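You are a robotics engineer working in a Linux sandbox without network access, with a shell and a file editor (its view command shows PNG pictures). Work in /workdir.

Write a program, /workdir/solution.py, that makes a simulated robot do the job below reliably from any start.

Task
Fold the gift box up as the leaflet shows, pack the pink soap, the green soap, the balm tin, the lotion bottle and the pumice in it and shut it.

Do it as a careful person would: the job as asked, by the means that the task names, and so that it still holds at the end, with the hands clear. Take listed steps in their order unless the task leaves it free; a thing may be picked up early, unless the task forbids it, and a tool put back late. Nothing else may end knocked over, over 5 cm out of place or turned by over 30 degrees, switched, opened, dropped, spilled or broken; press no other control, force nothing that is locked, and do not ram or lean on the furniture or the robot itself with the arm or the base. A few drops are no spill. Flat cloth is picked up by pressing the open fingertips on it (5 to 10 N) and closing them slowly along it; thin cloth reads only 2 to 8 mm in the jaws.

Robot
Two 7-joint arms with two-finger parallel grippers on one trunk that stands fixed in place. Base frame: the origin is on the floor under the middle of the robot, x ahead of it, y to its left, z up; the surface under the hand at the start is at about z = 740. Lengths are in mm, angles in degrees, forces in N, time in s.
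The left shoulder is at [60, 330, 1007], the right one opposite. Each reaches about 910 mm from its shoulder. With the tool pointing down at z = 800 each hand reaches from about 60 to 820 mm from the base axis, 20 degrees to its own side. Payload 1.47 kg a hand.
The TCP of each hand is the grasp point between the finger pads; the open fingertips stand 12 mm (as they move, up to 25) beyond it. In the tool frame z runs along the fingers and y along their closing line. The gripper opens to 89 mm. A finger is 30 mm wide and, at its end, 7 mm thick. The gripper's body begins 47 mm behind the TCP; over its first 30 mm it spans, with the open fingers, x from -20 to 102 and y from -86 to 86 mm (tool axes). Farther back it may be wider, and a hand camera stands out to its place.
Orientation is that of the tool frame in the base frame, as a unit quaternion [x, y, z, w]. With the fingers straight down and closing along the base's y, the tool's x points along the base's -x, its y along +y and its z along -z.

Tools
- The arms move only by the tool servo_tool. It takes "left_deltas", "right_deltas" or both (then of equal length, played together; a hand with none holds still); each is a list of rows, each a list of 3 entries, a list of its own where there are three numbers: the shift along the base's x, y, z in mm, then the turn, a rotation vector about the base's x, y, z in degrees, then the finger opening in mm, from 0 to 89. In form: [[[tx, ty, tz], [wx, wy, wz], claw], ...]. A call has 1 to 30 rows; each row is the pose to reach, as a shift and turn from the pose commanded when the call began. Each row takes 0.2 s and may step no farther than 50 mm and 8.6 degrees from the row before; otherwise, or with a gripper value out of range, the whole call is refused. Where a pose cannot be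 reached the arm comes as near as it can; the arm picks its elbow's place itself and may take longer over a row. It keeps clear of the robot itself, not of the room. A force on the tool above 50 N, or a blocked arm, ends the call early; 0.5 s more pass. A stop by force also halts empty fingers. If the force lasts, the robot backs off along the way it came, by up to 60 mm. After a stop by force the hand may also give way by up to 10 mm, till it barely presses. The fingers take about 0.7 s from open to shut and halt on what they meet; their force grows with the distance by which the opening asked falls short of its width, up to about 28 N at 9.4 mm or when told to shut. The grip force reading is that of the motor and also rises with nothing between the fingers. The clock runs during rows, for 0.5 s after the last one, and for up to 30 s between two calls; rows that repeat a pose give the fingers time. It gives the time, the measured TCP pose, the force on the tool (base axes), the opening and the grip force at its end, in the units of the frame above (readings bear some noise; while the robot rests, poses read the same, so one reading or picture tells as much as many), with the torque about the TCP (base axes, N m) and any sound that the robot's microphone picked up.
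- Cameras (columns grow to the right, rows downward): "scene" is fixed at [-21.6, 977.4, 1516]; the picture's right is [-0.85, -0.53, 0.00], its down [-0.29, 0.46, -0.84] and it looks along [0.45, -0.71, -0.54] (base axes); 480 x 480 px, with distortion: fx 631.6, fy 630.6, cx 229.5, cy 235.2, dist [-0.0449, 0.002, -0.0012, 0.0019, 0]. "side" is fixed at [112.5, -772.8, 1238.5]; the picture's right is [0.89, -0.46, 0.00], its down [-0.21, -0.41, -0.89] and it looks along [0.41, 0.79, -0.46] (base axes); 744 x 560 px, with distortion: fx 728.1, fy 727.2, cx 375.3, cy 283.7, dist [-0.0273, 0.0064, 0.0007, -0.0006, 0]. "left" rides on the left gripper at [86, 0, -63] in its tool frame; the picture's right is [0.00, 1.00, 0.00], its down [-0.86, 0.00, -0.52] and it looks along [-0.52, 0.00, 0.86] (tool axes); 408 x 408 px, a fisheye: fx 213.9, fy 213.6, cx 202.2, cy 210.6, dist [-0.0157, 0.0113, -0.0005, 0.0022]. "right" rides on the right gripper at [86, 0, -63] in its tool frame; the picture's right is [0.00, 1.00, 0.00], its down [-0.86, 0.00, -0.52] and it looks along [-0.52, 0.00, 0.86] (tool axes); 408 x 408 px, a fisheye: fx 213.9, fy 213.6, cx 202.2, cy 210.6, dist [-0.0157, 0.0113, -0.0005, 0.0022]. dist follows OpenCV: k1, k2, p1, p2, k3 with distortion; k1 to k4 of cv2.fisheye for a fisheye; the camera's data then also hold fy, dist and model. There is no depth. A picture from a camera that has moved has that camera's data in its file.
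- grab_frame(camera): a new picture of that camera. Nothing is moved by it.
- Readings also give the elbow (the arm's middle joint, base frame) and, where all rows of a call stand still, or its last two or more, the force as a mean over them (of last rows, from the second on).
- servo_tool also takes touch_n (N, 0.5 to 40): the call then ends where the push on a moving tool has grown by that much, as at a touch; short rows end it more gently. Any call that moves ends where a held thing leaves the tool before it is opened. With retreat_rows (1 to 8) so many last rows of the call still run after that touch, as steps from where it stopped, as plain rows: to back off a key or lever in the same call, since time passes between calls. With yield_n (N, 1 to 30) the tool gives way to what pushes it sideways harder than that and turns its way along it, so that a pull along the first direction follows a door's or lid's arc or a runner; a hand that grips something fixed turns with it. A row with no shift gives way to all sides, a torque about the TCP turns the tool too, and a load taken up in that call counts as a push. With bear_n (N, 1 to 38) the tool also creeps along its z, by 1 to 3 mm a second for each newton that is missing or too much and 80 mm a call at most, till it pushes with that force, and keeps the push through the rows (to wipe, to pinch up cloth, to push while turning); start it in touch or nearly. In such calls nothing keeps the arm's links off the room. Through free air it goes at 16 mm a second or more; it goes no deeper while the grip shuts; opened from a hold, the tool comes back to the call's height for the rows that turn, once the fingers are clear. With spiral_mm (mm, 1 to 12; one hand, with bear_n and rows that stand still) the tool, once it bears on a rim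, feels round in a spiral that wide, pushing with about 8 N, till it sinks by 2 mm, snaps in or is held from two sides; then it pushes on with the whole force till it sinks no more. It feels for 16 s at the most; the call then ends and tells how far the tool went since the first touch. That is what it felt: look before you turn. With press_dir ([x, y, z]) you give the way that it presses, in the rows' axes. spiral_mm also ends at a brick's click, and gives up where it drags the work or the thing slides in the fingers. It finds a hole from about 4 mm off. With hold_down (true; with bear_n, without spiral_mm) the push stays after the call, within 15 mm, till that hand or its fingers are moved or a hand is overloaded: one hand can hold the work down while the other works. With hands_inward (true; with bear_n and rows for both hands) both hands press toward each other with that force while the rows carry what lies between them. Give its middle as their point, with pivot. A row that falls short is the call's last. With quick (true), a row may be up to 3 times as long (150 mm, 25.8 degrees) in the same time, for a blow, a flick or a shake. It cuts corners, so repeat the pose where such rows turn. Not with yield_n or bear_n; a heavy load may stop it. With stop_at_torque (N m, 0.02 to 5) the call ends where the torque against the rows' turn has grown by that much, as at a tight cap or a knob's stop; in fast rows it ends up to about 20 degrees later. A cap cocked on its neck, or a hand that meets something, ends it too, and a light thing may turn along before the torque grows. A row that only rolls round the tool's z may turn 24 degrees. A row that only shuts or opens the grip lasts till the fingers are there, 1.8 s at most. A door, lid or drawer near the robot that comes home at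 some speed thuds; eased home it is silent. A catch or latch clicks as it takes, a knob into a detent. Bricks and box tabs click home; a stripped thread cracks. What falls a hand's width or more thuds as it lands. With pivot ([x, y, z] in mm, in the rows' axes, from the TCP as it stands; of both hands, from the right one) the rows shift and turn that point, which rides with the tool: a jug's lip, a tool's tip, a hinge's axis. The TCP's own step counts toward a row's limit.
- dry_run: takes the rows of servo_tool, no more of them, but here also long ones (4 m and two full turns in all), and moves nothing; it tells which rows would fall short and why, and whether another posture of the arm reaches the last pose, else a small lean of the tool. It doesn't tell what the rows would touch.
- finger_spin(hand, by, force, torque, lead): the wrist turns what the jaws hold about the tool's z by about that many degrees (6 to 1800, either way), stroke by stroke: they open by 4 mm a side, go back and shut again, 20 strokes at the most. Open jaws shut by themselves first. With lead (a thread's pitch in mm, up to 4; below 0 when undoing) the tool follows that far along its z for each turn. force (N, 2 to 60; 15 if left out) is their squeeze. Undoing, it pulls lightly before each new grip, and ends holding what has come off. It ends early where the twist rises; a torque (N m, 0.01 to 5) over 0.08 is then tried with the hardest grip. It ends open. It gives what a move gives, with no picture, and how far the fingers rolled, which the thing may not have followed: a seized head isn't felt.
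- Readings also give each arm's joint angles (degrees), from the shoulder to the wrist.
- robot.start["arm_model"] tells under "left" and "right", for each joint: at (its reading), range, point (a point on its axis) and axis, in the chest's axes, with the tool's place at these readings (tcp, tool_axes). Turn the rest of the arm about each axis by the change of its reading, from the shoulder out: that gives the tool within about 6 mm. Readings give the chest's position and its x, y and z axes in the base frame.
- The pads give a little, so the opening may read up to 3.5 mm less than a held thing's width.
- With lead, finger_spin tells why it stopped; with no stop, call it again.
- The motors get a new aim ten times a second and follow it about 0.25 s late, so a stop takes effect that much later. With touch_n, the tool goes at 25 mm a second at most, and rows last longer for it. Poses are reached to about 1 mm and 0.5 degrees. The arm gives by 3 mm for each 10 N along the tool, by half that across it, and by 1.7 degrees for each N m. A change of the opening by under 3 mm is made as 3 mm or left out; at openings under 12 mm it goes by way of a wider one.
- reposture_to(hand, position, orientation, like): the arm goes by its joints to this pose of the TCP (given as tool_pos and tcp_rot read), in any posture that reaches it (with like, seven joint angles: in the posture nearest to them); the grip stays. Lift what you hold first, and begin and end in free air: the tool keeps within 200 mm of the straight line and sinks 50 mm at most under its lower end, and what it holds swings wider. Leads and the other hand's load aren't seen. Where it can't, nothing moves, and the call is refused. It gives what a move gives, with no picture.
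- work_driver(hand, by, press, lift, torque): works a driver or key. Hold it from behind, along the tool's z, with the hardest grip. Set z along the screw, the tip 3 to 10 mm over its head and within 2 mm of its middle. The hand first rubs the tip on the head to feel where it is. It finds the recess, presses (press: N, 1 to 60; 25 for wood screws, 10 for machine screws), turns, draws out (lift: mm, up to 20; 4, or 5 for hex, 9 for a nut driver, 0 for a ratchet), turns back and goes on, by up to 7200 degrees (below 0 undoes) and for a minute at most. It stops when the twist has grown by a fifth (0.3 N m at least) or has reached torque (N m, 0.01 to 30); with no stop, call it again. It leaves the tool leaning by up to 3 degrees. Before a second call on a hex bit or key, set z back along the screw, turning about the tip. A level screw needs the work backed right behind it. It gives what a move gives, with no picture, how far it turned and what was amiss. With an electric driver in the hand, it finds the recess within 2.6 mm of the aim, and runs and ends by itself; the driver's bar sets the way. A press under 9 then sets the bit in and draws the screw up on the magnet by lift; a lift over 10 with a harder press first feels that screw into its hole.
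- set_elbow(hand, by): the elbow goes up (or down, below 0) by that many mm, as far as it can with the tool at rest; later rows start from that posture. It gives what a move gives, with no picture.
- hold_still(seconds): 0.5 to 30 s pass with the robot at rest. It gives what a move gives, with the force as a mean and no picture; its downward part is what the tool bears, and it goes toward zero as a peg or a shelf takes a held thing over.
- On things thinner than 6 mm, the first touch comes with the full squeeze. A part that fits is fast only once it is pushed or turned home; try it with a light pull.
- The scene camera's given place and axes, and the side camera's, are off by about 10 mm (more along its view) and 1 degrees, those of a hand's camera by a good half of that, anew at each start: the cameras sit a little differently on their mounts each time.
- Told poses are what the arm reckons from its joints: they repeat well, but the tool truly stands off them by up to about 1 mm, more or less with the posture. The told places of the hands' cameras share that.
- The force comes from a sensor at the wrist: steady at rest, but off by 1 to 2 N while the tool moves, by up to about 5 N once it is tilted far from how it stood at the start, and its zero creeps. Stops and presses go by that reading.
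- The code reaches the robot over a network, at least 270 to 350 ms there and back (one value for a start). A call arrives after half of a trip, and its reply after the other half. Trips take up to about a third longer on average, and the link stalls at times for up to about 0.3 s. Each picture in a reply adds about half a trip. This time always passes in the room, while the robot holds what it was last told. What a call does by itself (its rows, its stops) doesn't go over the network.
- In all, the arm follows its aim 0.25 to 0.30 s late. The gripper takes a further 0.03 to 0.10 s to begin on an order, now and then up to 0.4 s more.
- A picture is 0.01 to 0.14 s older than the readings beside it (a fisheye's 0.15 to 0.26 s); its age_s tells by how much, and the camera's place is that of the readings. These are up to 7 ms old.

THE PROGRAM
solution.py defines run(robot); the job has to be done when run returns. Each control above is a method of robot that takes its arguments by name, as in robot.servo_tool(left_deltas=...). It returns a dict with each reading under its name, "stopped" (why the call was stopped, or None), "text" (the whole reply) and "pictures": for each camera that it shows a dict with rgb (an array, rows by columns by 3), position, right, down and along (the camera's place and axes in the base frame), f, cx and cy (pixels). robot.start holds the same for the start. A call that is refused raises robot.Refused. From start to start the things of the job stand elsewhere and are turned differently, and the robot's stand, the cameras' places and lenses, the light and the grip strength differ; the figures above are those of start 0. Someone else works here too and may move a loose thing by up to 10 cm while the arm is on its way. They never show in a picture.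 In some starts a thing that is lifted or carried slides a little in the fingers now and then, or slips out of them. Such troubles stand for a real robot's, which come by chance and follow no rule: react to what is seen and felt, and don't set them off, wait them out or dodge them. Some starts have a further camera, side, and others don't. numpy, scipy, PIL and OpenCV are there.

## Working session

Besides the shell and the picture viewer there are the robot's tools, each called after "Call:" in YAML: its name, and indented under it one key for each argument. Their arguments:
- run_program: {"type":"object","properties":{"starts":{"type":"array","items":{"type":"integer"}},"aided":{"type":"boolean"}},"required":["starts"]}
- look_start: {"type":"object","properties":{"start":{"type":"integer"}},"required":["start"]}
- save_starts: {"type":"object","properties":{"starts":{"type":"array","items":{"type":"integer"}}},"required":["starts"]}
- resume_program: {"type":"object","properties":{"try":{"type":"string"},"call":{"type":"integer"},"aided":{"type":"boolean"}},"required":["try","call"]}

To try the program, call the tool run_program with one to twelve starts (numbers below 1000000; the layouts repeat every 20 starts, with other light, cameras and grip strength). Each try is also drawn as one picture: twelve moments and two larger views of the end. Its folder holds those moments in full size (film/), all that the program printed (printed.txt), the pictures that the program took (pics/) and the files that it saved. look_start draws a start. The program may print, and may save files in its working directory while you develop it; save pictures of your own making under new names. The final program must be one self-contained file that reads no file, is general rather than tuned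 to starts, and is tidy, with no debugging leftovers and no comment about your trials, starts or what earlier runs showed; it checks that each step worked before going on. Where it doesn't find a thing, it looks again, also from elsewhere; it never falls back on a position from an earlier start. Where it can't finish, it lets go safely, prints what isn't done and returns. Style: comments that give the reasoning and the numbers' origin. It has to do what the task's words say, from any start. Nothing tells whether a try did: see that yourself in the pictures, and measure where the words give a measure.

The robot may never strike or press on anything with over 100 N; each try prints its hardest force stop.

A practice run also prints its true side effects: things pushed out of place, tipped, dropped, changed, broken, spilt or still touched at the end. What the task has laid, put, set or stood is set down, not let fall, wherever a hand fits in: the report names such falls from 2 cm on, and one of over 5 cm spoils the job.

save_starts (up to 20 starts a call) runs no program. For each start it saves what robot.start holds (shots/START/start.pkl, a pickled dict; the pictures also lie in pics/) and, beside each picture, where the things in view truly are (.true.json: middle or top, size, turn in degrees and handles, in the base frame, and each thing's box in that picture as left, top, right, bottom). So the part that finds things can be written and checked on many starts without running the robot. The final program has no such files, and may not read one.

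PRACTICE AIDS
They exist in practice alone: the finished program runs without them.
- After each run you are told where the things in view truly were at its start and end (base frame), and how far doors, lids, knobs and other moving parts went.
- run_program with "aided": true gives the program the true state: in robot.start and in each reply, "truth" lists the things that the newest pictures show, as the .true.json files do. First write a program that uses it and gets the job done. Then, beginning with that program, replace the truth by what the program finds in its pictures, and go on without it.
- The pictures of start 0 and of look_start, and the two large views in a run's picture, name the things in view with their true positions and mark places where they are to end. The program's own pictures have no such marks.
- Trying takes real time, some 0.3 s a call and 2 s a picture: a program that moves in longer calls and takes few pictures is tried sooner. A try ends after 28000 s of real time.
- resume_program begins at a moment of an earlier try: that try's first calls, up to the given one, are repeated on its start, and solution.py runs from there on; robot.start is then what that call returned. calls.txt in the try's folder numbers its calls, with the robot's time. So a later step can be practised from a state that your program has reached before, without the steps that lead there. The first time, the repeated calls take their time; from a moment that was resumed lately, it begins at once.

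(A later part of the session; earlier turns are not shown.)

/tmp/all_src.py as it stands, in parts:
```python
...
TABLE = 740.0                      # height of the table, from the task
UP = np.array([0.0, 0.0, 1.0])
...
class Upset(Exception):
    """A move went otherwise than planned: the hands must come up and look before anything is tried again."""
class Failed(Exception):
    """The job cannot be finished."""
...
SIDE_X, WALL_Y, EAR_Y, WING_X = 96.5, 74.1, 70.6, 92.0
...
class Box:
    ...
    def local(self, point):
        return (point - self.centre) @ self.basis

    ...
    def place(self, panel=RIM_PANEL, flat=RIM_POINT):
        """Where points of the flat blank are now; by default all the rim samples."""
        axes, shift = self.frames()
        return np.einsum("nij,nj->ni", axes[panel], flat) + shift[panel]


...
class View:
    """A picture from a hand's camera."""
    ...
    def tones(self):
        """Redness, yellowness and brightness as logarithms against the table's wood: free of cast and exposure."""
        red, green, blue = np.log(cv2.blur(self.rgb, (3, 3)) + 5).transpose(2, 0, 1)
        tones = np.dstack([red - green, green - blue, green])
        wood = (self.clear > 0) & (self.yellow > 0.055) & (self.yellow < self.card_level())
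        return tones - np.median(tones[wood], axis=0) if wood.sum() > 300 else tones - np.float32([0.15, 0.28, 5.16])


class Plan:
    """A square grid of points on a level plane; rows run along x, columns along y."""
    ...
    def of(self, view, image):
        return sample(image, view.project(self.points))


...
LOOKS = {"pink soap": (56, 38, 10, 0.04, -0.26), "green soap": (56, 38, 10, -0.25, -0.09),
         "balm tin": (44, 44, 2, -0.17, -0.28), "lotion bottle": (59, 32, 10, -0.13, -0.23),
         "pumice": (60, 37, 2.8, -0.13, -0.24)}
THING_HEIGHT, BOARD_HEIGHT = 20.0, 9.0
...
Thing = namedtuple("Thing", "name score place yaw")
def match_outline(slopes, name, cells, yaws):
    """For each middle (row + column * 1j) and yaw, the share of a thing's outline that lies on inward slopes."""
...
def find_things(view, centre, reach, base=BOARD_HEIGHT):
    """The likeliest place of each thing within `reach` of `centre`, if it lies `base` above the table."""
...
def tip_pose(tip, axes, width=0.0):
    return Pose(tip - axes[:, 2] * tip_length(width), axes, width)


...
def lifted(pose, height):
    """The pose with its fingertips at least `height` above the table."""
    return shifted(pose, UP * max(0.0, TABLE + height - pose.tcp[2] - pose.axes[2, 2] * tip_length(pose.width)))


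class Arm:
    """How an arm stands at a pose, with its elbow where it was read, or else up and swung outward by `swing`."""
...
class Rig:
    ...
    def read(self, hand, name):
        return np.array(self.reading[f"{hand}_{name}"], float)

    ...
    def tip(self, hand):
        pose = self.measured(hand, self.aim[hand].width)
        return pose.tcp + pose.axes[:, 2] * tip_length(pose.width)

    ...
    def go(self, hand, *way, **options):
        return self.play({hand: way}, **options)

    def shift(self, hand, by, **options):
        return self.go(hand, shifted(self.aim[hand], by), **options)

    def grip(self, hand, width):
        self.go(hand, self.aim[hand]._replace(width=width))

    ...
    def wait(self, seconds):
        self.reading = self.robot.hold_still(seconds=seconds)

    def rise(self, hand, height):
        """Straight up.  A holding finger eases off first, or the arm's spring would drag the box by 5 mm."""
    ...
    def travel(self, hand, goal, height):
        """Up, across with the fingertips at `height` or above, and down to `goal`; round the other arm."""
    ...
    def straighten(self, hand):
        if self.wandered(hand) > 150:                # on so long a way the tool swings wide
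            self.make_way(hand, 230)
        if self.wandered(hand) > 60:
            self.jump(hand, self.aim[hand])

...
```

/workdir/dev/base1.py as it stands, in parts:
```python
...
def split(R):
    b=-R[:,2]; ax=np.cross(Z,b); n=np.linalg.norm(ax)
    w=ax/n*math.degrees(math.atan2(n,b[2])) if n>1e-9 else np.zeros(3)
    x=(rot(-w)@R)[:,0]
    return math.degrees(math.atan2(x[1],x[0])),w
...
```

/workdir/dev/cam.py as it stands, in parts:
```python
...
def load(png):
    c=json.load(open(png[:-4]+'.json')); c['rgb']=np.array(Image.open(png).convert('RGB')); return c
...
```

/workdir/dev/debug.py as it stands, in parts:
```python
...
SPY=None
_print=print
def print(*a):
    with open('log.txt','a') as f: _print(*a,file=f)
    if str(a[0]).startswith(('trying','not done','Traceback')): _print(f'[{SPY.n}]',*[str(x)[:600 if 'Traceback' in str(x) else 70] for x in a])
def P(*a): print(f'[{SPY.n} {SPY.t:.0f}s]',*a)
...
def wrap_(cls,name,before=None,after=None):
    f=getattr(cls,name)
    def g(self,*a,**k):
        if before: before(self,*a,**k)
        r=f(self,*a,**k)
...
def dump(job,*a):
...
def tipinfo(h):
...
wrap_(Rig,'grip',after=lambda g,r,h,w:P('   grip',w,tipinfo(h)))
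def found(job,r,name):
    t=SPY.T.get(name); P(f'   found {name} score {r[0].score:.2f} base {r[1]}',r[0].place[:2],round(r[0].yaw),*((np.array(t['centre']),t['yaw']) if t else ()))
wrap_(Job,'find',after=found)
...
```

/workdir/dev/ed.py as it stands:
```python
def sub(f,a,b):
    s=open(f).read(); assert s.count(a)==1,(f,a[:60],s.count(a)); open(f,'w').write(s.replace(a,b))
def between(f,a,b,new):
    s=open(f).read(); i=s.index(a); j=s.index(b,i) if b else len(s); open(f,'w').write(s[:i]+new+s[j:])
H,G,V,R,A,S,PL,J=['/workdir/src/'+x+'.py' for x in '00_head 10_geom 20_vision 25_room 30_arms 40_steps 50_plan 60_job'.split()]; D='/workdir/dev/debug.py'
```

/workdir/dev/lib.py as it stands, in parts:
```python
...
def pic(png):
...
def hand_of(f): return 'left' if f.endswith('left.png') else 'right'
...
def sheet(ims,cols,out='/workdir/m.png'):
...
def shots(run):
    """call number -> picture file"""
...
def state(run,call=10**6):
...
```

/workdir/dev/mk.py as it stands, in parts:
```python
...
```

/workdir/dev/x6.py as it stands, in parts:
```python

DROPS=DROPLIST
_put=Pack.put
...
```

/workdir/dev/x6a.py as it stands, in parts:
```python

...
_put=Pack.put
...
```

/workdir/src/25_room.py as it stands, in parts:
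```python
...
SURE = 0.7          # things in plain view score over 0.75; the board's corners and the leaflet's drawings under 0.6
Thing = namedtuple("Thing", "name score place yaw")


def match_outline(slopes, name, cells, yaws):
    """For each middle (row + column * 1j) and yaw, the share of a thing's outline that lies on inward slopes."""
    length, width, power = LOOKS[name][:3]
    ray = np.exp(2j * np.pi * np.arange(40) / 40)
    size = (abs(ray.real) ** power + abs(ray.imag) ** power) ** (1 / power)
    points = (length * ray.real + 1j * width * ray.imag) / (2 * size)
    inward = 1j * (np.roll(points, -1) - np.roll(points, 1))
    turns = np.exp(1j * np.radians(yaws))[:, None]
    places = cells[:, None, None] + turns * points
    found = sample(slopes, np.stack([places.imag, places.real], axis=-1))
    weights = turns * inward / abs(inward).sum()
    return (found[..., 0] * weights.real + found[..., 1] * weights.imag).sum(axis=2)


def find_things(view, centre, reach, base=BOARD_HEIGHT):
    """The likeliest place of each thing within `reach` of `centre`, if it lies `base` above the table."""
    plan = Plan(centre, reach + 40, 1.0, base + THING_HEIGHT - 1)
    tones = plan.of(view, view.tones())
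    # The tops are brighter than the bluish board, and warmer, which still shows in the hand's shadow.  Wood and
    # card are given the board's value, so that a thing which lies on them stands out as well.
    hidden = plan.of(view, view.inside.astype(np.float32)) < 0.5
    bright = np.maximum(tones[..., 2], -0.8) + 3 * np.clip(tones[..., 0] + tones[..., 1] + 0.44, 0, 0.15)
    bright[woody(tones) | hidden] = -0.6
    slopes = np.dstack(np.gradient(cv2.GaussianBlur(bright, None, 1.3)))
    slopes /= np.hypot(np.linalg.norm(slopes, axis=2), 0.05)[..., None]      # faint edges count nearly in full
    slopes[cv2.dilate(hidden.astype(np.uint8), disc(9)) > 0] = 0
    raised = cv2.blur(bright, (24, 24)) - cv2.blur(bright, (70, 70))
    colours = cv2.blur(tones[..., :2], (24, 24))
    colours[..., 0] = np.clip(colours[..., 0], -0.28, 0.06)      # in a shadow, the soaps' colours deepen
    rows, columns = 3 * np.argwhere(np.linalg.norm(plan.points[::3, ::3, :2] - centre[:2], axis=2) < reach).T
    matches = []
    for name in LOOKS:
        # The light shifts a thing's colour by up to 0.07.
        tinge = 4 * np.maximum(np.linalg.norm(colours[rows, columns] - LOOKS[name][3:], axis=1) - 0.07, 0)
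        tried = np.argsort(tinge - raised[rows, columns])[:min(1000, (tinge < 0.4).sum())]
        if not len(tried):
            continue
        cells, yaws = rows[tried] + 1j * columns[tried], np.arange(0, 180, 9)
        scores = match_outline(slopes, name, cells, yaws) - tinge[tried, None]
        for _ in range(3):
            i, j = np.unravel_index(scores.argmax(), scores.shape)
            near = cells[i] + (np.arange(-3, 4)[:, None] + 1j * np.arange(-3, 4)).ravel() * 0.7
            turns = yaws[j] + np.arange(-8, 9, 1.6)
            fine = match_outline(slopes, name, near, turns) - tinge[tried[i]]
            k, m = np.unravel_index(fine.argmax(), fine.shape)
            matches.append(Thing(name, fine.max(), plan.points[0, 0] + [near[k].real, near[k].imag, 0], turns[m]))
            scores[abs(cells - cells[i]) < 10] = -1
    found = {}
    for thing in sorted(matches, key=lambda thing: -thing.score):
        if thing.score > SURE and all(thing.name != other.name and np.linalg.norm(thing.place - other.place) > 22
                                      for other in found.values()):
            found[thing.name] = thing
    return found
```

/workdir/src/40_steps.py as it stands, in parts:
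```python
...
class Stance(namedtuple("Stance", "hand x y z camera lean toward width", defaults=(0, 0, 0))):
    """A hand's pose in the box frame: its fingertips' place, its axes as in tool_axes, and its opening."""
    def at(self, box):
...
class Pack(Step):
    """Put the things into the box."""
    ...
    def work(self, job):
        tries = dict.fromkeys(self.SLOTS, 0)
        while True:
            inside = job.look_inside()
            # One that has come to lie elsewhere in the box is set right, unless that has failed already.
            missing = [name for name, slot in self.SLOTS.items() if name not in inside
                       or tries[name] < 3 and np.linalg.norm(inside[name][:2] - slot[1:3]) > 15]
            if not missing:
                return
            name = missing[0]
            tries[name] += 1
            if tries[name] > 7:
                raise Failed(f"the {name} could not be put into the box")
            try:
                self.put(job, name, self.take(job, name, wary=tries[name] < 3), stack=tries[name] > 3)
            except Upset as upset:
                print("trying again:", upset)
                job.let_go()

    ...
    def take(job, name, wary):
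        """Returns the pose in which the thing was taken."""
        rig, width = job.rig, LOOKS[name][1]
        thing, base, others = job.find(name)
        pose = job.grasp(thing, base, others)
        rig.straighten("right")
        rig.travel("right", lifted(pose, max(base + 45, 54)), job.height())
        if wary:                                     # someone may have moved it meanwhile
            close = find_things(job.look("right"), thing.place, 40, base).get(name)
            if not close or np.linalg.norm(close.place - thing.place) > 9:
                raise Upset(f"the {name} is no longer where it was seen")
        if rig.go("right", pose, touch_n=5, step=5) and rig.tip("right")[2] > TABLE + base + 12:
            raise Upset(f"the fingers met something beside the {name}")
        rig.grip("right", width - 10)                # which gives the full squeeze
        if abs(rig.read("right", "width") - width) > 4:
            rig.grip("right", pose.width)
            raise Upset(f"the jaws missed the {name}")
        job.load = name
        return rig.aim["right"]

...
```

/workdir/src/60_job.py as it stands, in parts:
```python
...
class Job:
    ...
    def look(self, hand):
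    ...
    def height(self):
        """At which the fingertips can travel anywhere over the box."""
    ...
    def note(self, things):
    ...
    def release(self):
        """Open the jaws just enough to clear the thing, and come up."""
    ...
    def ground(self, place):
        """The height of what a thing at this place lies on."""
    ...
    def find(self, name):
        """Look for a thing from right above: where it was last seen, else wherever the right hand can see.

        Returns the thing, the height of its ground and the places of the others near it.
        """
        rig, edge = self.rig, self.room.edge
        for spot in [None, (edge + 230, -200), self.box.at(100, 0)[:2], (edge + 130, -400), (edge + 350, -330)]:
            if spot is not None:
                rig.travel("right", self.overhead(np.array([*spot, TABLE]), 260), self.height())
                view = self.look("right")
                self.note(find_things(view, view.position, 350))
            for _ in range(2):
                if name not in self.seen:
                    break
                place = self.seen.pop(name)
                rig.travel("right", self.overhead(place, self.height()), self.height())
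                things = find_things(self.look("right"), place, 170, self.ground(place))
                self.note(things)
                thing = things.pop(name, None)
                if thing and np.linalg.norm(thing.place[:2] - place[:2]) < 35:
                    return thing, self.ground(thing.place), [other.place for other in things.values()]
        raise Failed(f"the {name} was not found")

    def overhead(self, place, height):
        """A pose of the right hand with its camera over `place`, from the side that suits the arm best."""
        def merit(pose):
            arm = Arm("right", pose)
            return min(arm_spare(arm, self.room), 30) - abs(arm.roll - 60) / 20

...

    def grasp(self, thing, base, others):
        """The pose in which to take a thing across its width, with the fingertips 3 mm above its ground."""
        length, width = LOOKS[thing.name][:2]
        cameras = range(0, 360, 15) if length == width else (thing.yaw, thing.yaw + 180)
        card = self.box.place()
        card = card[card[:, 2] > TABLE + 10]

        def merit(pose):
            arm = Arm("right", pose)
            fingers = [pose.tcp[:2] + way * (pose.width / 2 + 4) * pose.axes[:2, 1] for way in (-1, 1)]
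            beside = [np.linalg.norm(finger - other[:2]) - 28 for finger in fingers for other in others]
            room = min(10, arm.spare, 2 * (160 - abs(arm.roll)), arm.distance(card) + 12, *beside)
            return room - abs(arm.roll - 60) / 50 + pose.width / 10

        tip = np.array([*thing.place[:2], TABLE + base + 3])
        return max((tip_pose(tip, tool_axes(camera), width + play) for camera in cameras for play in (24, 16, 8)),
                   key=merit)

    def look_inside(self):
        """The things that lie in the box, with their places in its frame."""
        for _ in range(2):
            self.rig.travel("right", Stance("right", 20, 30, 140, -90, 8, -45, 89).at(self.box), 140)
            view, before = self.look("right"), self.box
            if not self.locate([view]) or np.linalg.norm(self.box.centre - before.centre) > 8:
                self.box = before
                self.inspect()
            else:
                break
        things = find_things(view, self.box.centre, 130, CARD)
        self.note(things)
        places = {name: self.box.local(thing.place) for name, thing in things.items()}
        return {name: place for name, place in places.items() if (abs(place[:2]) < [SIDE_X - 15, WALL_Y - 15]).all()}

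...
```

```bash
cd /workdir; cat > dev/x7.py <<'EOF'

def work(self,job):
    rig=job.rig; job.look_inside(); out=[]
    for name,where in DROPLIST:
        try: taken=self.take(job,name,False)
        except (Upset,Failed) as e: _print('no take',name,e); rig.rise('right',115); job.load=None; continue
        box=job.box; w=rig.aim['right'].width
        rig.go('right',lifted(taken,80),step=15)
        if isinstance(where[0],str):
            t=SPY.T[where[0]]; p=np.array(t['centre'],float)+[where[1],where[2],0]; p[2]=TABLE+45
            goal=tip_pose(p,taken.axes,w)
        else: goal=Stance('right',where[0],where[1],72,where[2],0,0,w).at(box)
        rig.go('right',lifted(goal,80),goal,step=25)
        rig.grip('right',LOOKS[name][1]+8); job.load=None; rig.rise('right',115); job.look('right')
        t=SPY.T[name]
        for off in ((0,0),(22,15)):
            rig.travel('right',job.overhead(np.array(t['centre'],float)+[*off,0],job.height()),job.height())
            rig.go('right',rig.aim['right']); pic=job.robot.grab_frame(camera='right')['pictures']['right']
            out.append(dict(name=name,pic=pic,mount=job.mounts['right'],T={k:SPY.T[k] for k in LOOKS if k in SPY.T},base=job.ground(np.array(t['centre'],float))))
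        t=SPY.T[name]; _print(name,where,box.local(np.array(t['centre'],float)).round().tolist(),t.get('tilt'))
    pickle.dump(out,open('drops.pkl','wb')); raise Failed('dev end')
Pack.work=work
EOF
sed "s/DROPLIST/[('pink soap',(88,-30,-90)),('green soap',(-105,0,-90)),('balm tin',(104,40,-90)),('lotion bottle',(-40,-80,180)),('pumice',(45,-80,180))]/" dev/x7.py > dev/x7a.py; python3 dev/mk.py v=all tries=4 resume=runs/067_start37/state_386.pkl extra=dev/x7a.py
```

```text
1775 lines
```

Call:
resume_program:
  try: "067_start37"
  call: 386
  aided: true

```text
start 37: the program ran to its end; ended at 1264 s after 227 calls; force stops 0; side effects: gb pumice on the floor; gb pumice was dropped, not set down; gb rose soap was dropped, not set down; gb balm was dropped, not set down; gb lotion was dropped, not set down; pink soap was let fall 5 cm into its place; picture: runs/069_start37/film.png
truly, at the start (base frame, mm): gift box middle [427.0, 86.0, 741.0], turned -62.0 degrees; pink soap middle [407.0, -176.0, 759.0], turned -109.0 degrees; gift box inside top [428.0, 87.0, 743.0], turned -62.0 degrees; green soap middle [443.0, -316.0, 759.0], turned -109.0 degrees; balm tin middle [363.0, -288.0, 758.0], turned -109.0 degrees; lotion bottle middle [481.0, -207.0, 759.0], turned -109.0 degrees; pumice middle [555.0, -238.0, 759.0], turned -109.0 degrees; gift box right side middle [483.0, -20.0, 741.0], turned to 0.0 degrees (shut 90.0, open 0.0); gift box back wall middle [514.0, 132.0, 741.0], turned to -0.0 degrees (shut 90.0, open 0.0); gift box right back ear middle [569.0, 26.0, 741.0], turned to 0.0 degrees (shut 90.0, open 0.0); gift box front wall middle [340.0, 40.0, 741.0], turned to -0.0 degrees (shut 90.0, open 0.0); gift box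 right front ear middle [395.0, -67.0, 741.0], turned to -0.0 degrees (shut 90.0, open 0.0); gift box wall top middle [316.0, 28.0, 741.0], turned to -0.0 degrees (shut 90.0, open 0.0); gift box fittings board middle [469.0, -272.0, 744.0], turned -109.0 degrees; gift box inner wall middle [292.0, 15.0, 741.0], turned to -0.0 degrees (shut 90.0, open 0.0); gift box left side middle [370.0, 193.0, 741.0], turned to 0.0 degrees (shut 90.0, open 0.0)
truly, at the end (base frame, mm): gift box middle [388.0, 138.0, 741.0], turned -85.0 degrees; pink soap middle [362.0, 60.0, 762.0], turned -5.0 degrees; gift box inside top [390.0, 138.0, 743.0], turned -85.0 degrees; green soap middle [380.0, 208.0, 762.0], turned 0.0 degrees; balm tin middle [441.0, -5.0, 749.0], turned -69.0 degrees; lotion bottle middle [292.0, 168.0, 756.0], turned -85.0 degrees; pumice middle [115.0, 486.0, 10.0], turned 125.0 degrees; gift box left lid wing middle [535.0, 257.0, 829.0], turned to 43.3 degrees (shut 90.0, open 0.0); gift box left side middle [379.0, 234.0, 766.0], turned to 89.0 degrees (shut 90.0, open 0.0); gift box left back ear middle [451.0, 214.0, 766.0], turned to 93.3 degrees (shut 90.0, open 0.0); gift box lid flap middle [586.0, 156.0, 874.0], turned to 103.2 degrees (shut 90.0, open 0.0); gift box lid middle [550.0, 153.0, 818.0], turned to 0.1 degrees (shut 90.0, open 0.0); gift box wall top middle [317.0, 131.0, 790.0], turned to 80.7 degrees (shut 90.0, open 0.0); gift box back wall middle [480.0, 146.0, 757.0], turned to 40.6 degrees (shut 90.0, open 0.0); gift box inner wall middle [321.0, 132.0, 767.0], turned to 98.3 degrees (shut 90.0, open 0.0); gift box front wall middle [314.0, 131.0, 766.0], turned to 89.5 degrees (shut 90.0, open 0.0)
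truly, parts that move: gift box right side turns from 90 (shut) to 0 (open) degrees: 0 at the start, 0 to 88.7 on the way, 88.7 at the end; gift box back wall turns from 90 (shut) to 0 (open) degrees: -0 at the start, -0 to 41.1 on the way, 40.6 at the end; gift box right back ear turns from 90 (shut) to 0 (open) degrees: 0 at the start, 0 to 94.1 on the way, 94 at the end; gift box front wall turns from 90 (shut) to 0 (open) degrees: -0 at the start, -0 to 89.5 on the way, 89.5 at the end; gift box right front ear turns from 90 (shut) to 0 (open) degrees: -0 at the start, -0 to 89.6 on the way, 89.6 at the end; gift box wall top turns from 90 (shut) to 0 (open) degrees: -0 at the start, -0 to 80.8 on the way, 80.7 at the end; gift box inner wall turns from 90 (shut) to 0 (open) degrees: -0 at the start, -0 to 98.3 on the way, 98.3 at the end; gift box left side turns from 90 (shut) to 0 (open) degrees: 0 at the start, 0 to 89.1 on the way, 89 at the end
pink soap (88, -30, -90) [43.0, -29.0, 13.0] 180
[417] trying again: a pose was out of reach
pink soap (88, -30, -90) [44.0, -29.0, 13.0] 0
no take green soap the green soap was not found
balm tin (104, 40, -90) [145.0, 41.0, 9.0] 180
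lotion bottle (-40, -80, 180) [-33.0, -91.0, 16.0] 90
[517] trying again: there is no clear way for the right hand
pink soap (88, -30, -90) [74.0, -31.0, 22.0] 90
no take green soap the green soap was not found
balm tin (104, 40, -90) [146.0, 42.0, 9.0] 0
no take lotion bottle the lotion bottle was not found
no take pumice the pumice was not found
[611] not done: packing, lid (dev end)
```

```bash
cd /workdir; sed "s/DROPLIST/[('pink soap',('balm tin',26,5)),('lotion bottle',('pumice',-10,24)),('green soap',(100,0,180))]/" dev/x7.py > dev/x7a.py; python3 dev/mk.py v=all tries=4 resume=runs/067_start37/state_386.pkl extra=dev/x7a.py
```

```text
1775 lines
```

Call:
resume_program:
  try: "067_start37"
  call: 386
  aided: true

```text
start 37: the program ran to its end; ended at 934 s after 61 calls; force stops 0; side effects: none; picture: runs/070_start37/film.png
truly, at the start (base frame, mm): gift box middle [427.0, 86.0, 741.0], turned -62.0 degrees; pink soap middle [407.0, -176.0, 759.0], turned -109.0 degrees; gift box inside top [428.0, 87.0, 743.0], turned -62.0 degrees; green soap middle [443.0, -316.0, 759.0], turned -109.0 degrees; balm tin middle [363.0, -288.0, 758.0], turned -109.0 degrees; lotion bottle middle [481.0, -207.0, 759.0], turned -109.0 degrees; pumice middle [555.0, -238.0, 759.0], turned -109.0 degrees; gift box right side middle [483.0, -20.0, 741.0], turned to 0.0 degrees (shut 90.0, open 0.0); gift box back wall middle [514.0, 132.0, 741.0], turned to -0.0 degrees (shut 90.0, open 0.0); gift box right back ear middle [569.0, 26.0, 741.0], turned to 0.0 degrees (shut 90.0, open 0.0); gift box front wall middle [340.0, 40.0, 741.0], turned to -0.0 degrees (shut 90.0, open 0.0); gift box right front ear middle [395.0, -67.0, 741.0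], turned to -0.0 degrees (shut 90.0, open 0.0); gift box wall top middle [316.0, 28.0, 741.0], turned to -0.0 degrees (shut 90.0, open 0.0); gift box fittings board middle [469.0, -272.0, 744.0], turned -109.0 degrees; gift box inner wall middle [292.0, 15.0, 741.0], turned to -0.0 degrees (shut 90.0, open 0.0); gift box left side middle [370.0, 193.0, 741.0], turned to 0.0 degrees (shut 90.0, open 0.0)
truly, at the end (base frame, mm): gift box middle [388.0, 138.0, 741.0], turned -85.0 degrees; pink soap middle [402.0, -289.0, 768.0], turned -120.0 degrees; gift box inside top [389.0, 138.0, 743.0], turned -85.0 degrees; green soap middle [393.0, 41.0, 799.0], turned -85.0 degrees; balm tin middle [363.0, -288.0, 758.0], turned -109.0 degrees; lotion bottle middle [517.0, -217.0, 765.0], turned -111.0 degrees; pumice middle [555.0, -238.0, 759.0], turned -109.0 degrees; gift box left lid wing middle [534.0, 257.0, 830.0], turned to 43.3 degrees (shut 90.0, open 0.0); gift box right lid wing middle [551.0, 50.0, 832.0], turned to 52.2 degrees (shut 90.0, open 0.0); gift box right side middle [396.0, 42.0, 766.0], turned to 88.7 degrees (shut 90.0, open 0.0); gift box left back ear middle [450.0, 214.0, 766.0], turned to 93.3 degrees (shut 90.0, open 0.0); gift box left side middle [379.0, 235.0, 766.0], turned to 89.1 degrees (shut 90.0, open 0.0); gift box right back ear middle [462.0, 75.0, 766.0], turned to 94.1 degrees (shut 90.0, open 0.0); gift box lid flap middle [585.0, 156.0, 876.0], turned to 103.2 degrees (shut 90.0, open 0.0); gift box lid middle [549.0, 153.0, 819.0], turned to 0.2 degrees (shut 90.0, open 0.0); gift box wall top middle [317.0, 132.0, 790.0], turned to 80.8 degrees (shut 90.0, open 0.0)
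truly, parts that move: gift box right side turns from 90 (shut) to 0 (open) degrees: 0 at the start, 0 to 88.7 on the way, 88.7 at the end; gift box back wall turns from 90 (shut) to 0 (open) degrees: -0 at the start, -0 to 41.1 on the way, 41.1 at the end; gift box right back ear turns from 90 (shut) to 0 (open) degrees: 0 at the start, 0 to 94.1 on the way, 94.1 at the end; gift box front wall turns from 90 (shut) to 0 (open) degrees: -0 at the start, -0 to 89.5 on the way, 89.5 at the end; gift box right front ear turns from 90 (shut) to 0 (open) degrees: -0 at the start, -0 to -0 on the way, -0 at the end; gift box wall top turns from 90 (shut) to 0 (open) degrees: -0 at the start, -0 to 80.8 on the way, 80.8 at the end; gift box inner wall turns from 90 (shut) to 0 (open) degrees: -0 at the start, -0 to 98.3 on the way, 98.3 at the end; gift box left side turns from 90 (shut) to 0 (open) degrees: 0 at the start, 0 to 89.1 on the way, 89.1 at the end
pink soap ('balm tin', 26, 5) [430.0, -23.0, 29.0] 42
lotion bottle ('pumice', -10, 24) [369.0, 102.0, 25.0] 90
green soap (100, 0, 180) [102.0, -1.0, 59.0] 1
[445] not done: packing, lid (dev end)
```

```bash
cd /workdir; cat dev/lib.py | head -40; ls runs/069_start37/pics | tr '\n' ' ' | sed 's/[0-9a-z_]*\.json //g'; ls runs/068_start37/pics | tr '\n' ' ' | sed 's/[0-9a-z_]*\.json //g'; grep -n "found\|grip" runs/069_start37/log.txt | cut -c1-140
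```

```text
import glob,json,os,sys,time
from PIL import Image
src=''.join(open(f).read() for f in sorted(glob.glob('/workdir/src/[0-9]*.py')))
open('/tmp/all_src.py','w').write(src)
exec(compile(src,'/tmp/all_src.py','exec'))
np.set_printoptions(precision=2,suppress=True,linewidth=200)
def pic(png):
    c=json.load(open(png[:-4]+'.json')); c['rgb']=np.array(Image.open(png).convert('RGB')); return c
def hand_of(f): return 'left' if f.endswith('left.png') else 'right'
def truth(s):
    T={}
    for f in glob.glob(f'/workdir/shots/{s%20}/pics/*.true.json'):
        for t in json.load(open(f))['things']: T[t['name']]=t
    return T
def draw(view,box,scale=2,width=3):
    im=cv2.resize(view.rgb.astype(np.uint8),None,fx=scale,fy=scale,interpolation=cv2.INTER_CUBIC)
    for u in view.project(box.place()): cv2.circle(im,tuple(np.round((u+.5)*scale-.5).astype(int)),0,(0,0,255),-1)
    e,_=find_edges(view,box,width)
    for u,r in zip(e[2],edge_errors(view,box,e)): cv2.circle(im,tuple(np.round((u+.5)*scale-.5).astype(int)),1,(0,160,0) if abs(r)<1.5 else (255,0,0),-1)
    return im
def sheet(ims,cols,out='/workdir/m.png'):
    h=max(i.shape[0] for i in ims); w=max(i.shape[1] for i in ims); o=np.zeros((h*((len(ims)+cols-1)//cols),w*cols,3),np.uint8)
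    for k,i in enumerate(ims): o[k//cols*h:k//cols*h+i.shape[0],k%cols*w:k%cols*w+i.shape[1]]=i
    Image.fromarray(o).save(out)
FLAT={'gift box':(0,0),'back wall':(0,98.1),'front wall':(0,-98.1),'inner wall':(0,-152.7),'wall top':(0,-125.6),'lid':(0,191),'left side':(-120.6,0),'right side':(120.6,0),'left back ear':(-120.4,97.8),'right back ear':(120.4,97.8),'left front ear':(-120.4,-99.8),'right front ear':(120.4,-99.8),'left lid wing':(-110,194.3),'right lid wing':(110,194.3)}
def true_pose(files):
    T={}
    for f in files:
        for t in json.load(open(f))['things']: T[t['name'].replace('gift box ','')]=t
    A=np.array([FLAT[k] for k in FLAT if k in T]); B=np.array([T[k]['centre'][:2] for k in FLAT if k in T])
    a=(A-A.mean(0))@[1,1j]; b=(B-B.mean(0))@[1,1j]; r=(b*a.conj()).sum(); r/=abs(r); c=B.mean(0)@[1,1j]-r*(A.mean(0)@[1,1j])
    return np.array([c.real,c.imag,np.degrees(np.angle(r))])
import pickle,zlib
def shots(run):
    """call number -> picture file"""
    calls=[int(l.split()[0]) for l in open(f'/workdir/runs/{run}/calls.txt') if 'grab_frame' in l]
    files=[f for f in sorted(glob.glob(f'/workdir/runs/{run}/pics/*.png'),key=lambda f:int(os.path.basename(f).split('_')[0])) if not os.path.basename(f).startswith('000')]
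    return dict(zip(calls[::-1],files[::-1]))
def state(run,call=10**6):
    fs=[f for f in sorted(glob.glob(f'/workdir/runs/{run}/state_*.pkl'),key=lambda f:int(f.split('_')[-1][:-4])) if int(f.split('_')[-1][:-4])<=call]
442_right.png 445_right.png 454_right.png 457_right.png 461_right.png 464_right.png 479_left.png 484_right.png 488_right.png 491_right.png 500_right.png 503_right.png 506_right.png 510_right.png 514_right.png 517_right.png 520_right.png 523_right.png 527_right.png 536_right.png 540_right.png 543_right.png 546_right.png 555_right.png 558_right.png 561_right.png 564_right.png 574_right.png 579_left.png 583_right.png 587_right.png 590_right.png 599_right.png 602_right.png 606_right.png 609_right.png 612_right.png 615_right.png 618_right.png 622_right.png 631_right.png 635_right.png 638_right.png 641_right.png 644_right.png 647_right.png 650_right.png 653_right.png 657_right.png 660_right.png 663_right.png 666_right.png 669_right.png 441_right.png 446_left.png 450_right.png 455_right.png 458_right.png 461_right.png 470_right.png 475_right.png 478_right.png 482_right.png 485_right.png 488_right.png 491_right.png 494_right.png 10:[393 850s]    found pink soap score 0.95 base 9.0 [ 407.  -175.1] 70 [ 407. -176.  759.] -109.0
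14:[396 858s]    grip 28 r tip [318.7  -4.3   9.3] F [-0.3 -0.2 -0.4] w 38.0 e7
18:[399 865s]    grip 46 r tip [ 88.2 -29.7  72.1] F [-0.4 -0.3 -0.5] w 46.0 e1
27:[411 880s]    found green soap score 0.96 base 9.0 [ 443.2 -315.2] 70 [ 443. -316.  759.] -109.0
31:[414 888s]    grip 28 r tip [461.5  20.6   9.9] F [-0.5 -0.1 -0.4] w 38.0 e17
38:[419 901s]    grip 44 r tip [-72.6   1.5  50.6] F [-0.5 -0.1 -0.5] w 44.0 e7
46:[437 939s]    found pink soap score 0.89 base 1.3 [359.3  98.5] 4 [360.  97. 753.] 5.0
47:[440 948s]    grip 28 r tip [ 40.8 -29.7   2.9] F [-2.2 -0.4  1.8] w 38.0 e110
48:[443 953s]    grip 46 r tip [ 87.5 -29.8  72.4] F [-0.8 -0.  -0.7] w 46.0 e85
50:[472 1004s]    found balm tin score 0.93 base 9.0 [ 363.  -286.8] 4 [ 363. -288.  758.] -109.0
51:[475 1014s]    grip 34 r tip [425.6 -57.3   9. ] F [-1.  -0.2 -0.4] w 43.2 e14
52:[478 1021s]    grip 52 r tip [103.5  39.7  73.5] F [-1.  -0.1 -0.7] w 51.6 e63
53:[490 1036s]    found lotion bottle score 0.94 base 9.0 [ 484.4 -199.1] 70 [ 481. -207.  759.] -109.0
54:[493 1044s]    grip 22 r tip [349.1  70.4  10.8] F [-1.  -0.4 -0.1] w 32.0 e31
55:[496 1052s]    grip 40 r tip [-39.6 -80.   72.5] F [-0.8 -0.1 -0.6] w 40.0 e72
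56:[508 1066s]    found pumice score 0.95 base 9.0 [ 555.5 -237.4] 70 [ 555. -238.  759.] -109.0
57:[511 1074s]    grip 27 r tip [392.5 139.1  10.5] F [-0.9 -0.3 -0.2] w 38.0 e37
59:[514 1082s]    grip 45 r tip [ 45.3 -79.6  72.9] F [-0.8 -0.1 -0.7] w 44.8 e52
67:[533 1117s]    found pink soap score 0.89 base 1.3 [359.6  96.7] 6 [360.  96. 753.] 5.0
68:[536 1126s]    grip 28 r tip [ 36.7 -29.1   3.1] F [-1.2 -0.2  2.1] w 38.0 e117
69:[539 1132s]    grip 46 r tip [ 88.6 -30.3  72.5] F [-1.  -0.2 -0.6] w 46.0 e95
70:[564 1177s]    found balm tin score 0.94 base 1.3 [439.4   1.1] 0 [438.   1. 749.] 13.0
71:[567 1186s]    grip 34 r tip [139.3  41.1   1.3] F [-1.1 -0.3 -0.6] w 43.6 e85
72:[570 1192s]    grip 52 r tip [103.4  40.2  73.1] F [-1.  -0.3 -0.8] w 52.0 e117
```

```bash
cd /workdir; sed -n 40,50p dev/lib.py; cat > dev/t_ask.py <<'EOF'
exec(open('/workdir/dev/lib.py').read())
st=pickle.loads(zlib.decompress(open('/workdir/runs/067_start37/state_386.pkl','rb').read())); M=st['mounts']['right']
CASES=[]
def near(run,name,place,k=1,after=0):
    fs=[f for f in sorted(glob.glob(f'/workdir/runs/{run}/pics/*right.png')) if int(os.path.basename(f)[:3])>=after]
    vs=[View('right',pic(f),M) for f in fs]
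    order=sorted(range(len(vs)),key=lambda i:np.linalg.norm(vs[i].position[:2]-place[:2])+.3*abs(vs[i].position[2]-935))
    for i in order[:k]: CASES.append((name,vs[i],np.array(place,float),1.3 ,os.path.basename(fs[i])))
near('068_start37','pink soap',[377,10,759],2,470)
near('069_start37','pink soap',[362,60,762],1,600)
near('069_start37','green soap',[380,208,762],2,480)
near('069_start37','lotion bottle',[292,168,756],2,555)
for d in pickle.load(open('/workdir/runs/070_start37/drops.pkl','rb')):
    CASES.append((d['name'],View('right',d['pic'],d['mount']),np.array(d['T'][d['name']]['centre'],float),d['base'],''))
if __name__=='__main__':
    ims=[]
    for name,v,p,base,f in CASES:
        pl=Plan(p,80,.55,base+19); im=pl.of(v,v.rgb).astype(np.uint8); ims.append(im)
        th=find_things(v,p,120,base); print(name,f,v.position-p,{k[:4]:(round(t.score,2),(t.place-p)[:2].round().tolist()) for k,t in th.items()})
    sheet(ims,5)
EOF
python3 dev/t_ask.py
```

```text
    fs=[f for f in sorted(glob.glob(f'/workdir/runs/{run}/state_*.pkl'),key=lambda f:int(f.split('_')[-1][:-4])) if int(f.split('_')[-1][:-4])<=call]
    return pickle.loads(zlib.decompress(open(fs[-1],'rb').read()))
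def view_of(run,call):
    f=shots(run)[call]; return View(hand_of(f),pic(f),state(run)['mounts'][hand_of(f)])
pink soap 485_right.png [  3.55   7.48 247.32] {}
pink soap 478_right.png [ -2.46  25.18 247.82] {}
pink soap 631_right.png [ -8.98 -27.95 179.73] {'balm': (np.float64(0.97), [76.0, -64.0])}
green soap 510_right.png [ -2.59  19.17 243.43] {'pink': (np.float64(0.94), [-21.0, -111.0])}
green soap 574_right.png [-74.89 -35.05 180.42] {'pink': (np.float64(0.95), [-20.0, -111.0])}
lotion bottle 574_right.png [ 13.11   4.95 186.42] {'pink': (np.float64(0.95), [68.0, -71.0])}
lotion bottle 558_right.png [ -3.6   11.84 249.73] {'pink': (np.float64(0.94), [67.0, -71.0])}
pink soap  [  7.4    9.22 237.73] {'gree': (np.float64(0.94), [45.0, -27.0]), 'pink': (np.float64(0.86), [-0.0, 0.0])}
pink soap  [ 29.71  24.32 237.54] {'gree': (np.float64(0.95), [45.0, -27.0]), 'loti': (np.float64(0.84), [84.0, 86.0]), 'pink': (np.float64(0.82), [-1.0, -0.0])}
lotion bottle  [  7.49   9.82 241.14] {'gree': (np.float64(0.93), [-74.0, -96.0]), 'pumi': (np.float64(0.93), [38.0, -20.0])}
lotion bottle  [ 29.29  24.82 241.03] {'pumi': (np.float64(0.94), [38.0, -20.0]), 'gree': (np.float64(0.9), [-74.0, -96.0])}
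green soap  [  2.18  12.6  207.32] {}
green soap  [ 24.18  27.3  206.22] {}
```

View /workdir/m.png

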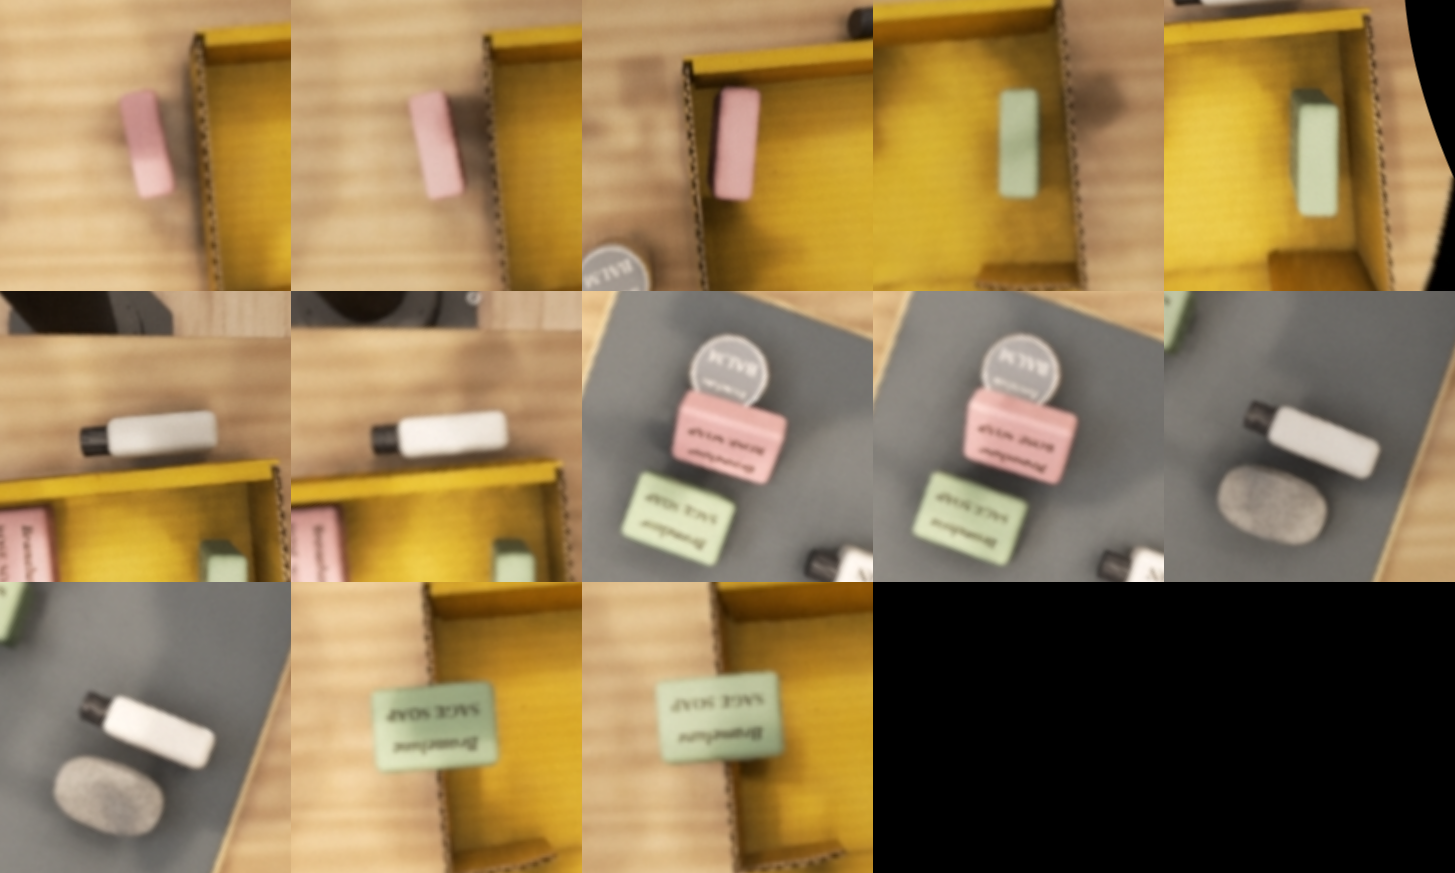

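```bash
cd /workdir; python3 - <<'EOF'
exec(open('dev/ed.py').read())
sub(R,'''def match_outline(slopes, name, cells, yaws):''','''def match_outline(slopes, look, cells, yaws):''')
sub(R,'''    length, width, power = LOOKS[name][:3]
''','''    length, width, power = look[:3]
''')
sub(R,'''def find_things(view, centre, reach, base=BOARD_HEIGHT):
    """The likeliest place of each thing within `reach` of `centre`, if it lies `base` above the table."""
    plan = Plan(centre, reach + 40, 1.0, base + THING_HEIGHT - 1)
''','''def find_things(view, centre, reach, base=BOARD_HEIGHT, on_edge=None):
    """The likeliest place of each thing within `reach` of `centre`, if it lies `base` above the table.

    The thing named `on_edge` is taken to stand on its long edge, as it may after a fall.
    """
    looks, top, patch = dict(LOOKS), THING_HEIGHT, 24
    if on_edge:
        length, top, _, *colour = LOOKS[on_edge]
        looks[on_edge], patch = (length, THING_HEIGHT, 10, *colour), 12
    plan = Plan(centre, reach + 40, 1.0, base + top - 1)
''')
sub(R,'''    raised = cv2.blur(bright, (24, 24)) - cv2.blur(bright, (70, 70))
    colours = cv2.blur(tones[..., :2], (24, 24))
''','''    raised = cv2.blur(bright, (patch, patch)) - cv2.blur(bright, (70, 70))
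    colours = cv2.blur(tones[..., :2], (patch, patch))
''')
sub(R,'''    for name in LOOKS:
        # The light''','''    for name, look in looks.items():
        # The light''')
sub(R,'''- LOOKS[name][3:], axis=1)''','''- look[3:], axis=1)''')
sub(R,'''match_outline(slopes, name, cells, yaws) - tinge''','''match_outline(slopes, look, cells, yaws) - tinge''')
sub(R,'''match_outline(slopes, name, near, turns)''','''match_outline(slopes, look, near, turns)''')
EOF
cat > dev/t_ask2.py <<'EOF'
__name__='x'
exec(open('/workdir/dev/t_ask.py').read())
for name,v,p,base,f in CASES:
    th=find_things(v,p,120,base,name); print(name,f,{k[:4]:(round(float(t.score),2),(t.place-p)[:2].round().tolist(),round(t.yaw)) for k,t in th.items()})
# false alarms: overhead views during packing in which the thing is not found flat
n=0
for run in sys.argv[1:]:
    S=shots(run); M=state(run)['mounts']['right']
    calls=[int(l[1:].split()[0]) for l in open(f'/workdir/runs/{run}/log.txt') if '   found' in l or '   inside' in l]
    for c in calls:
        if c not in S or hand_of(S[c])!='right': continue
        v=View('right',pic(S[c]),M); p=v.position
        flat=find_things(v,p,170,9)
        for name in LOOKS:
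            if name in flat: continue
            n+=1; t=find_things(v,p,120,9,name).get(name)
            if t: print('false',run,c,name,round(float(t.score),2),t.place.round(),list(flat))
print(n)
EOF
time python3 dev/t_ask2.py 067_start27 067_start31 067_start32 067_start34 067_start50 067_start39 064_start23 064_start24 064_start25 064_start68
```

```text
pink soap 485_right.png {'pink': (0.96, [-0.0, 1.0], 12)}
pink soap 478_right.png {'pink': (0.96, [-0.0, 1.0], 12)}
pink soap 631_right.png {'pink': (0.96, [-2.0, 1.0], 176)}
green soap 510_right.png {'gree': (0.93, [-1.0, 2.0], 0)}
green soap 574_right.png {'gree': (0.96, [-1.0, 0.0], 0)}
lotion bottle 574_right.png {'loti': (0.95, [-1.0, 9.0], 96)}
lotion bottle 558_right.png {'loti': (0.95, [-2.0, 9.0], 96), 'pink': (0.74, [63.0, -67.0], 4)}
pink soap  {'gree': (0.9, [42.0, -24.0], 70)}
pink soap  {'gree': (0.92, [44.0, -23.0], 70), 'loti': (0.72, [81.0, 84.0], 69)}
lotion bottle  {'loti': (0.94, [3.0, 9.0], 69), 'gree': (0.94, [-69.0, -92.0], 70), 'pumi': (0.91, [36.0, -19.0], 70)}
lotion bottle  {'loti': (0.93, [4.0, 9.0], 69), 'pumi': (0.93, [37.0, -18.0], 72), 'gree': (0.88, [-68.0, -91.0], 70)}
green soap  {}
green soap  {}
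282
real	0m59.318s
user	1m2.569s
sys	0m1.694s
```

```bash
cd /workdir; python3 - <<'EOF'
exec(open('dev/ed.py').read())
sub(R,'''Thing = namedtuple("Thing", "name score place yaw")''','''Thing = namedtuple("Thing", "name score place yaw on_edge")''')
sub(R,'''            matches.append(Thing(name, fine.max(), plan.points[0, 0] + [near[k].real, near[k].imag, 0], turns[m]))
''','''            place = plan.points[0, 0] + [near[k].real, near[k].imag, 0]
            matches.append(Thing(name, fine.max(), place, turns[m], name == on_edge))
''')
between(J,'''        Returns the thing, the height of its ground and the places''','''        rig, edge = self.rig, self.room.edge''','''        Returns the thing and the height of its ground.
        """
''')
between(J,'''                things = find_things(self.look("right"), place, 170''','''        raise Failed(f"the {name} was not found")''','''                view, base = self.look("right"), self.ground(place)
                things = find_things(view, place, 170, base)
                if name not in things:
                    things = {**find_things(view, place, 120, base, on_edge=name), **things}
                self.note(things)
                if name in things and np.linalg.norm(things[name].place[:2] - place[:2]) < 35:
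                    return things[name], self.ground(things[name].place)
''')
between(J,'''    def grasp(self, thing, base, others):''','''        def merit(pose):
            arm = Arm("right", pose)
            fingers''','''    def around(self, thing):
        """What may be in the way at a thing: the places of the others, and the rims of the raised card."""
        card = self.box.place()
        return [place for name, place in self.seen.items() if name != thing.name], card[card[:, 2] > TABLE + 10]

    def grasp(self, thing, base):
        """The pose in which to take a thing across its width, with the fingertips 3 mm above its ground."""
        length, width = LOOKS[thing.name][:2]
        cameras = (thing.yaw, thing.yaw + 180) if length > width or thing.on_edge else range(0, 360, 15)
        others, card = self.around(thing)

''')
sub(J,'''    def look_inside(self):''','''    def nudge(self, thing, base, axes):
        """Draw a thing to the side with more room, by a fingertip on the rim of its top.  One on edge tips over."""
        rig, around = self.rig, np.vstack(self.around(thing)[1:] + tuple(self.around(thing)[0]))

        def room(way):
            return min(np.linalg.norm((thing.place + far * way - around)[:, :2], axis=1).min() for far in (20, 40))

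        way = max((axes[:, 1], -axes[:, 1]), key=room)
        low = tip_pose(np.array([*(thing.place + 12 * way)[:2], TABLE + base + 12]), axes)
        rig.travel("right", lifted(low, 62), self.height())
        if rig.go("right", low, touch_n=3, step=3) and rig.tip("right")[2] < TABLE + base + 47:      # or it is a wall
            rig.shift("right", 36 * way, step=2, bear_n=5, press_dir=(-UP).tolist())

    def look_inside(self):''')
sub(J,'''        rig, around = self.rig, np.vstack(self.around(thing)[1:] + tuple(self.around(thing)[0]))
''','''        rig, (others, card) = self.rig, self.around(thing)
        around = np.vstack([card, *others])
''')
sub(S,'''        thing, base, others = job.find(name)
        pose = job.grasp(thing, base, others)
        rig.straighten("right")
''','''        thing, base = job.find(name)
        pose = job.grasp(thing, base)
        rig.straighten("right")
        if thing.on_edge:
            job.nudge(thing, base, pose.axes)
            raise Upset(f"the {name} stood on its edge")
''')
sub(S,'''            raise Upset(f"the fingers met something beside the {name}")
''','''            job.nudge(thing, base, pose.axes)
            raise Upset(f"the fingers met something beside the {name}")
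''')
sub(S,'''or tries[name] < 3 and np.linalg.norm(inside''','''or tries[name] < 4 and np.linalg.norm(inside''')
sub(S,'''stack=tries[name] > 3)''','''stack=tries[name] > 4)''')
sub(S,'''if tries[name] > 7:''','''if tries[name] > 8:''')
sub(D,'''def found(job,r,name):''','''wrap_(Job,'nudge',after=lambda job,r,t,b,a:P('   nudged',t.name,t.on_edge,tipinfo('right')))
def found(job,r,name):''')
sub(D,'''(np.array(t['centre']),t['yaw']) if t''','''(np.array(t['centre']),t['yaw'],t.get('tilt')) if t''')
EOF
cat > dev/x6.py <<'EOF'

DROPS=DROPLIST
_put=Pack.put
def put(self,job,name,taken,stack):
    if not DROPS or name not in DROPS: return _put(self,job,name,taken,stack)
    x=DROPS.pop(name)
    rig,box=job.rig,job.box; w=rig.aim['right'].width
    slot=self.SLOTS[name]._replace(width=w)
    beside,low=slot._replace(x=SIDE_X+75).at(box),45
    rig.go('right',lifted(taken,low),step=15)
    if isinstance(x,tuple):
        p=np.array(SPY.T[x[0]]['centre'],float)+[x[1],x[2],0]; p[2]=TABLE+45
        rig.go('right',tip_pose(p,taken.axes,w),step=25)
    else: rig.go('right',lifted(beside,low),lifted(beside,72),lifted(slot._replace(x=x).at(box),72),step=25)
    rig.grip('right',LOOKS[name][1]+6); rig.wait(1)
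    job.seen[name]=rig.tip('right'); job.release(); job.look('right'); t=SPY.T.get(name)
    _print('dropped',name,x,t and (job.box.local(np.array(t['centre'],float)).round().tolist(),t.get('tilt')))
    raise Upset('test drop')
Pack.put=put
EOF
sed "s/DROPLIST/{'pink soap':118,'green soap':84,'balm tin':88,'lotion bottle':('pumice',-10,24),'pumice':88}/" dev/x6.py > dev/x6a.py; python3 dev/mk.py v=all tries=4 resume=runs/067_start37/state_386.pkl extra=dev/x6a.py; awk 'length>120' src/*.py
```

```text
1805 lines
```

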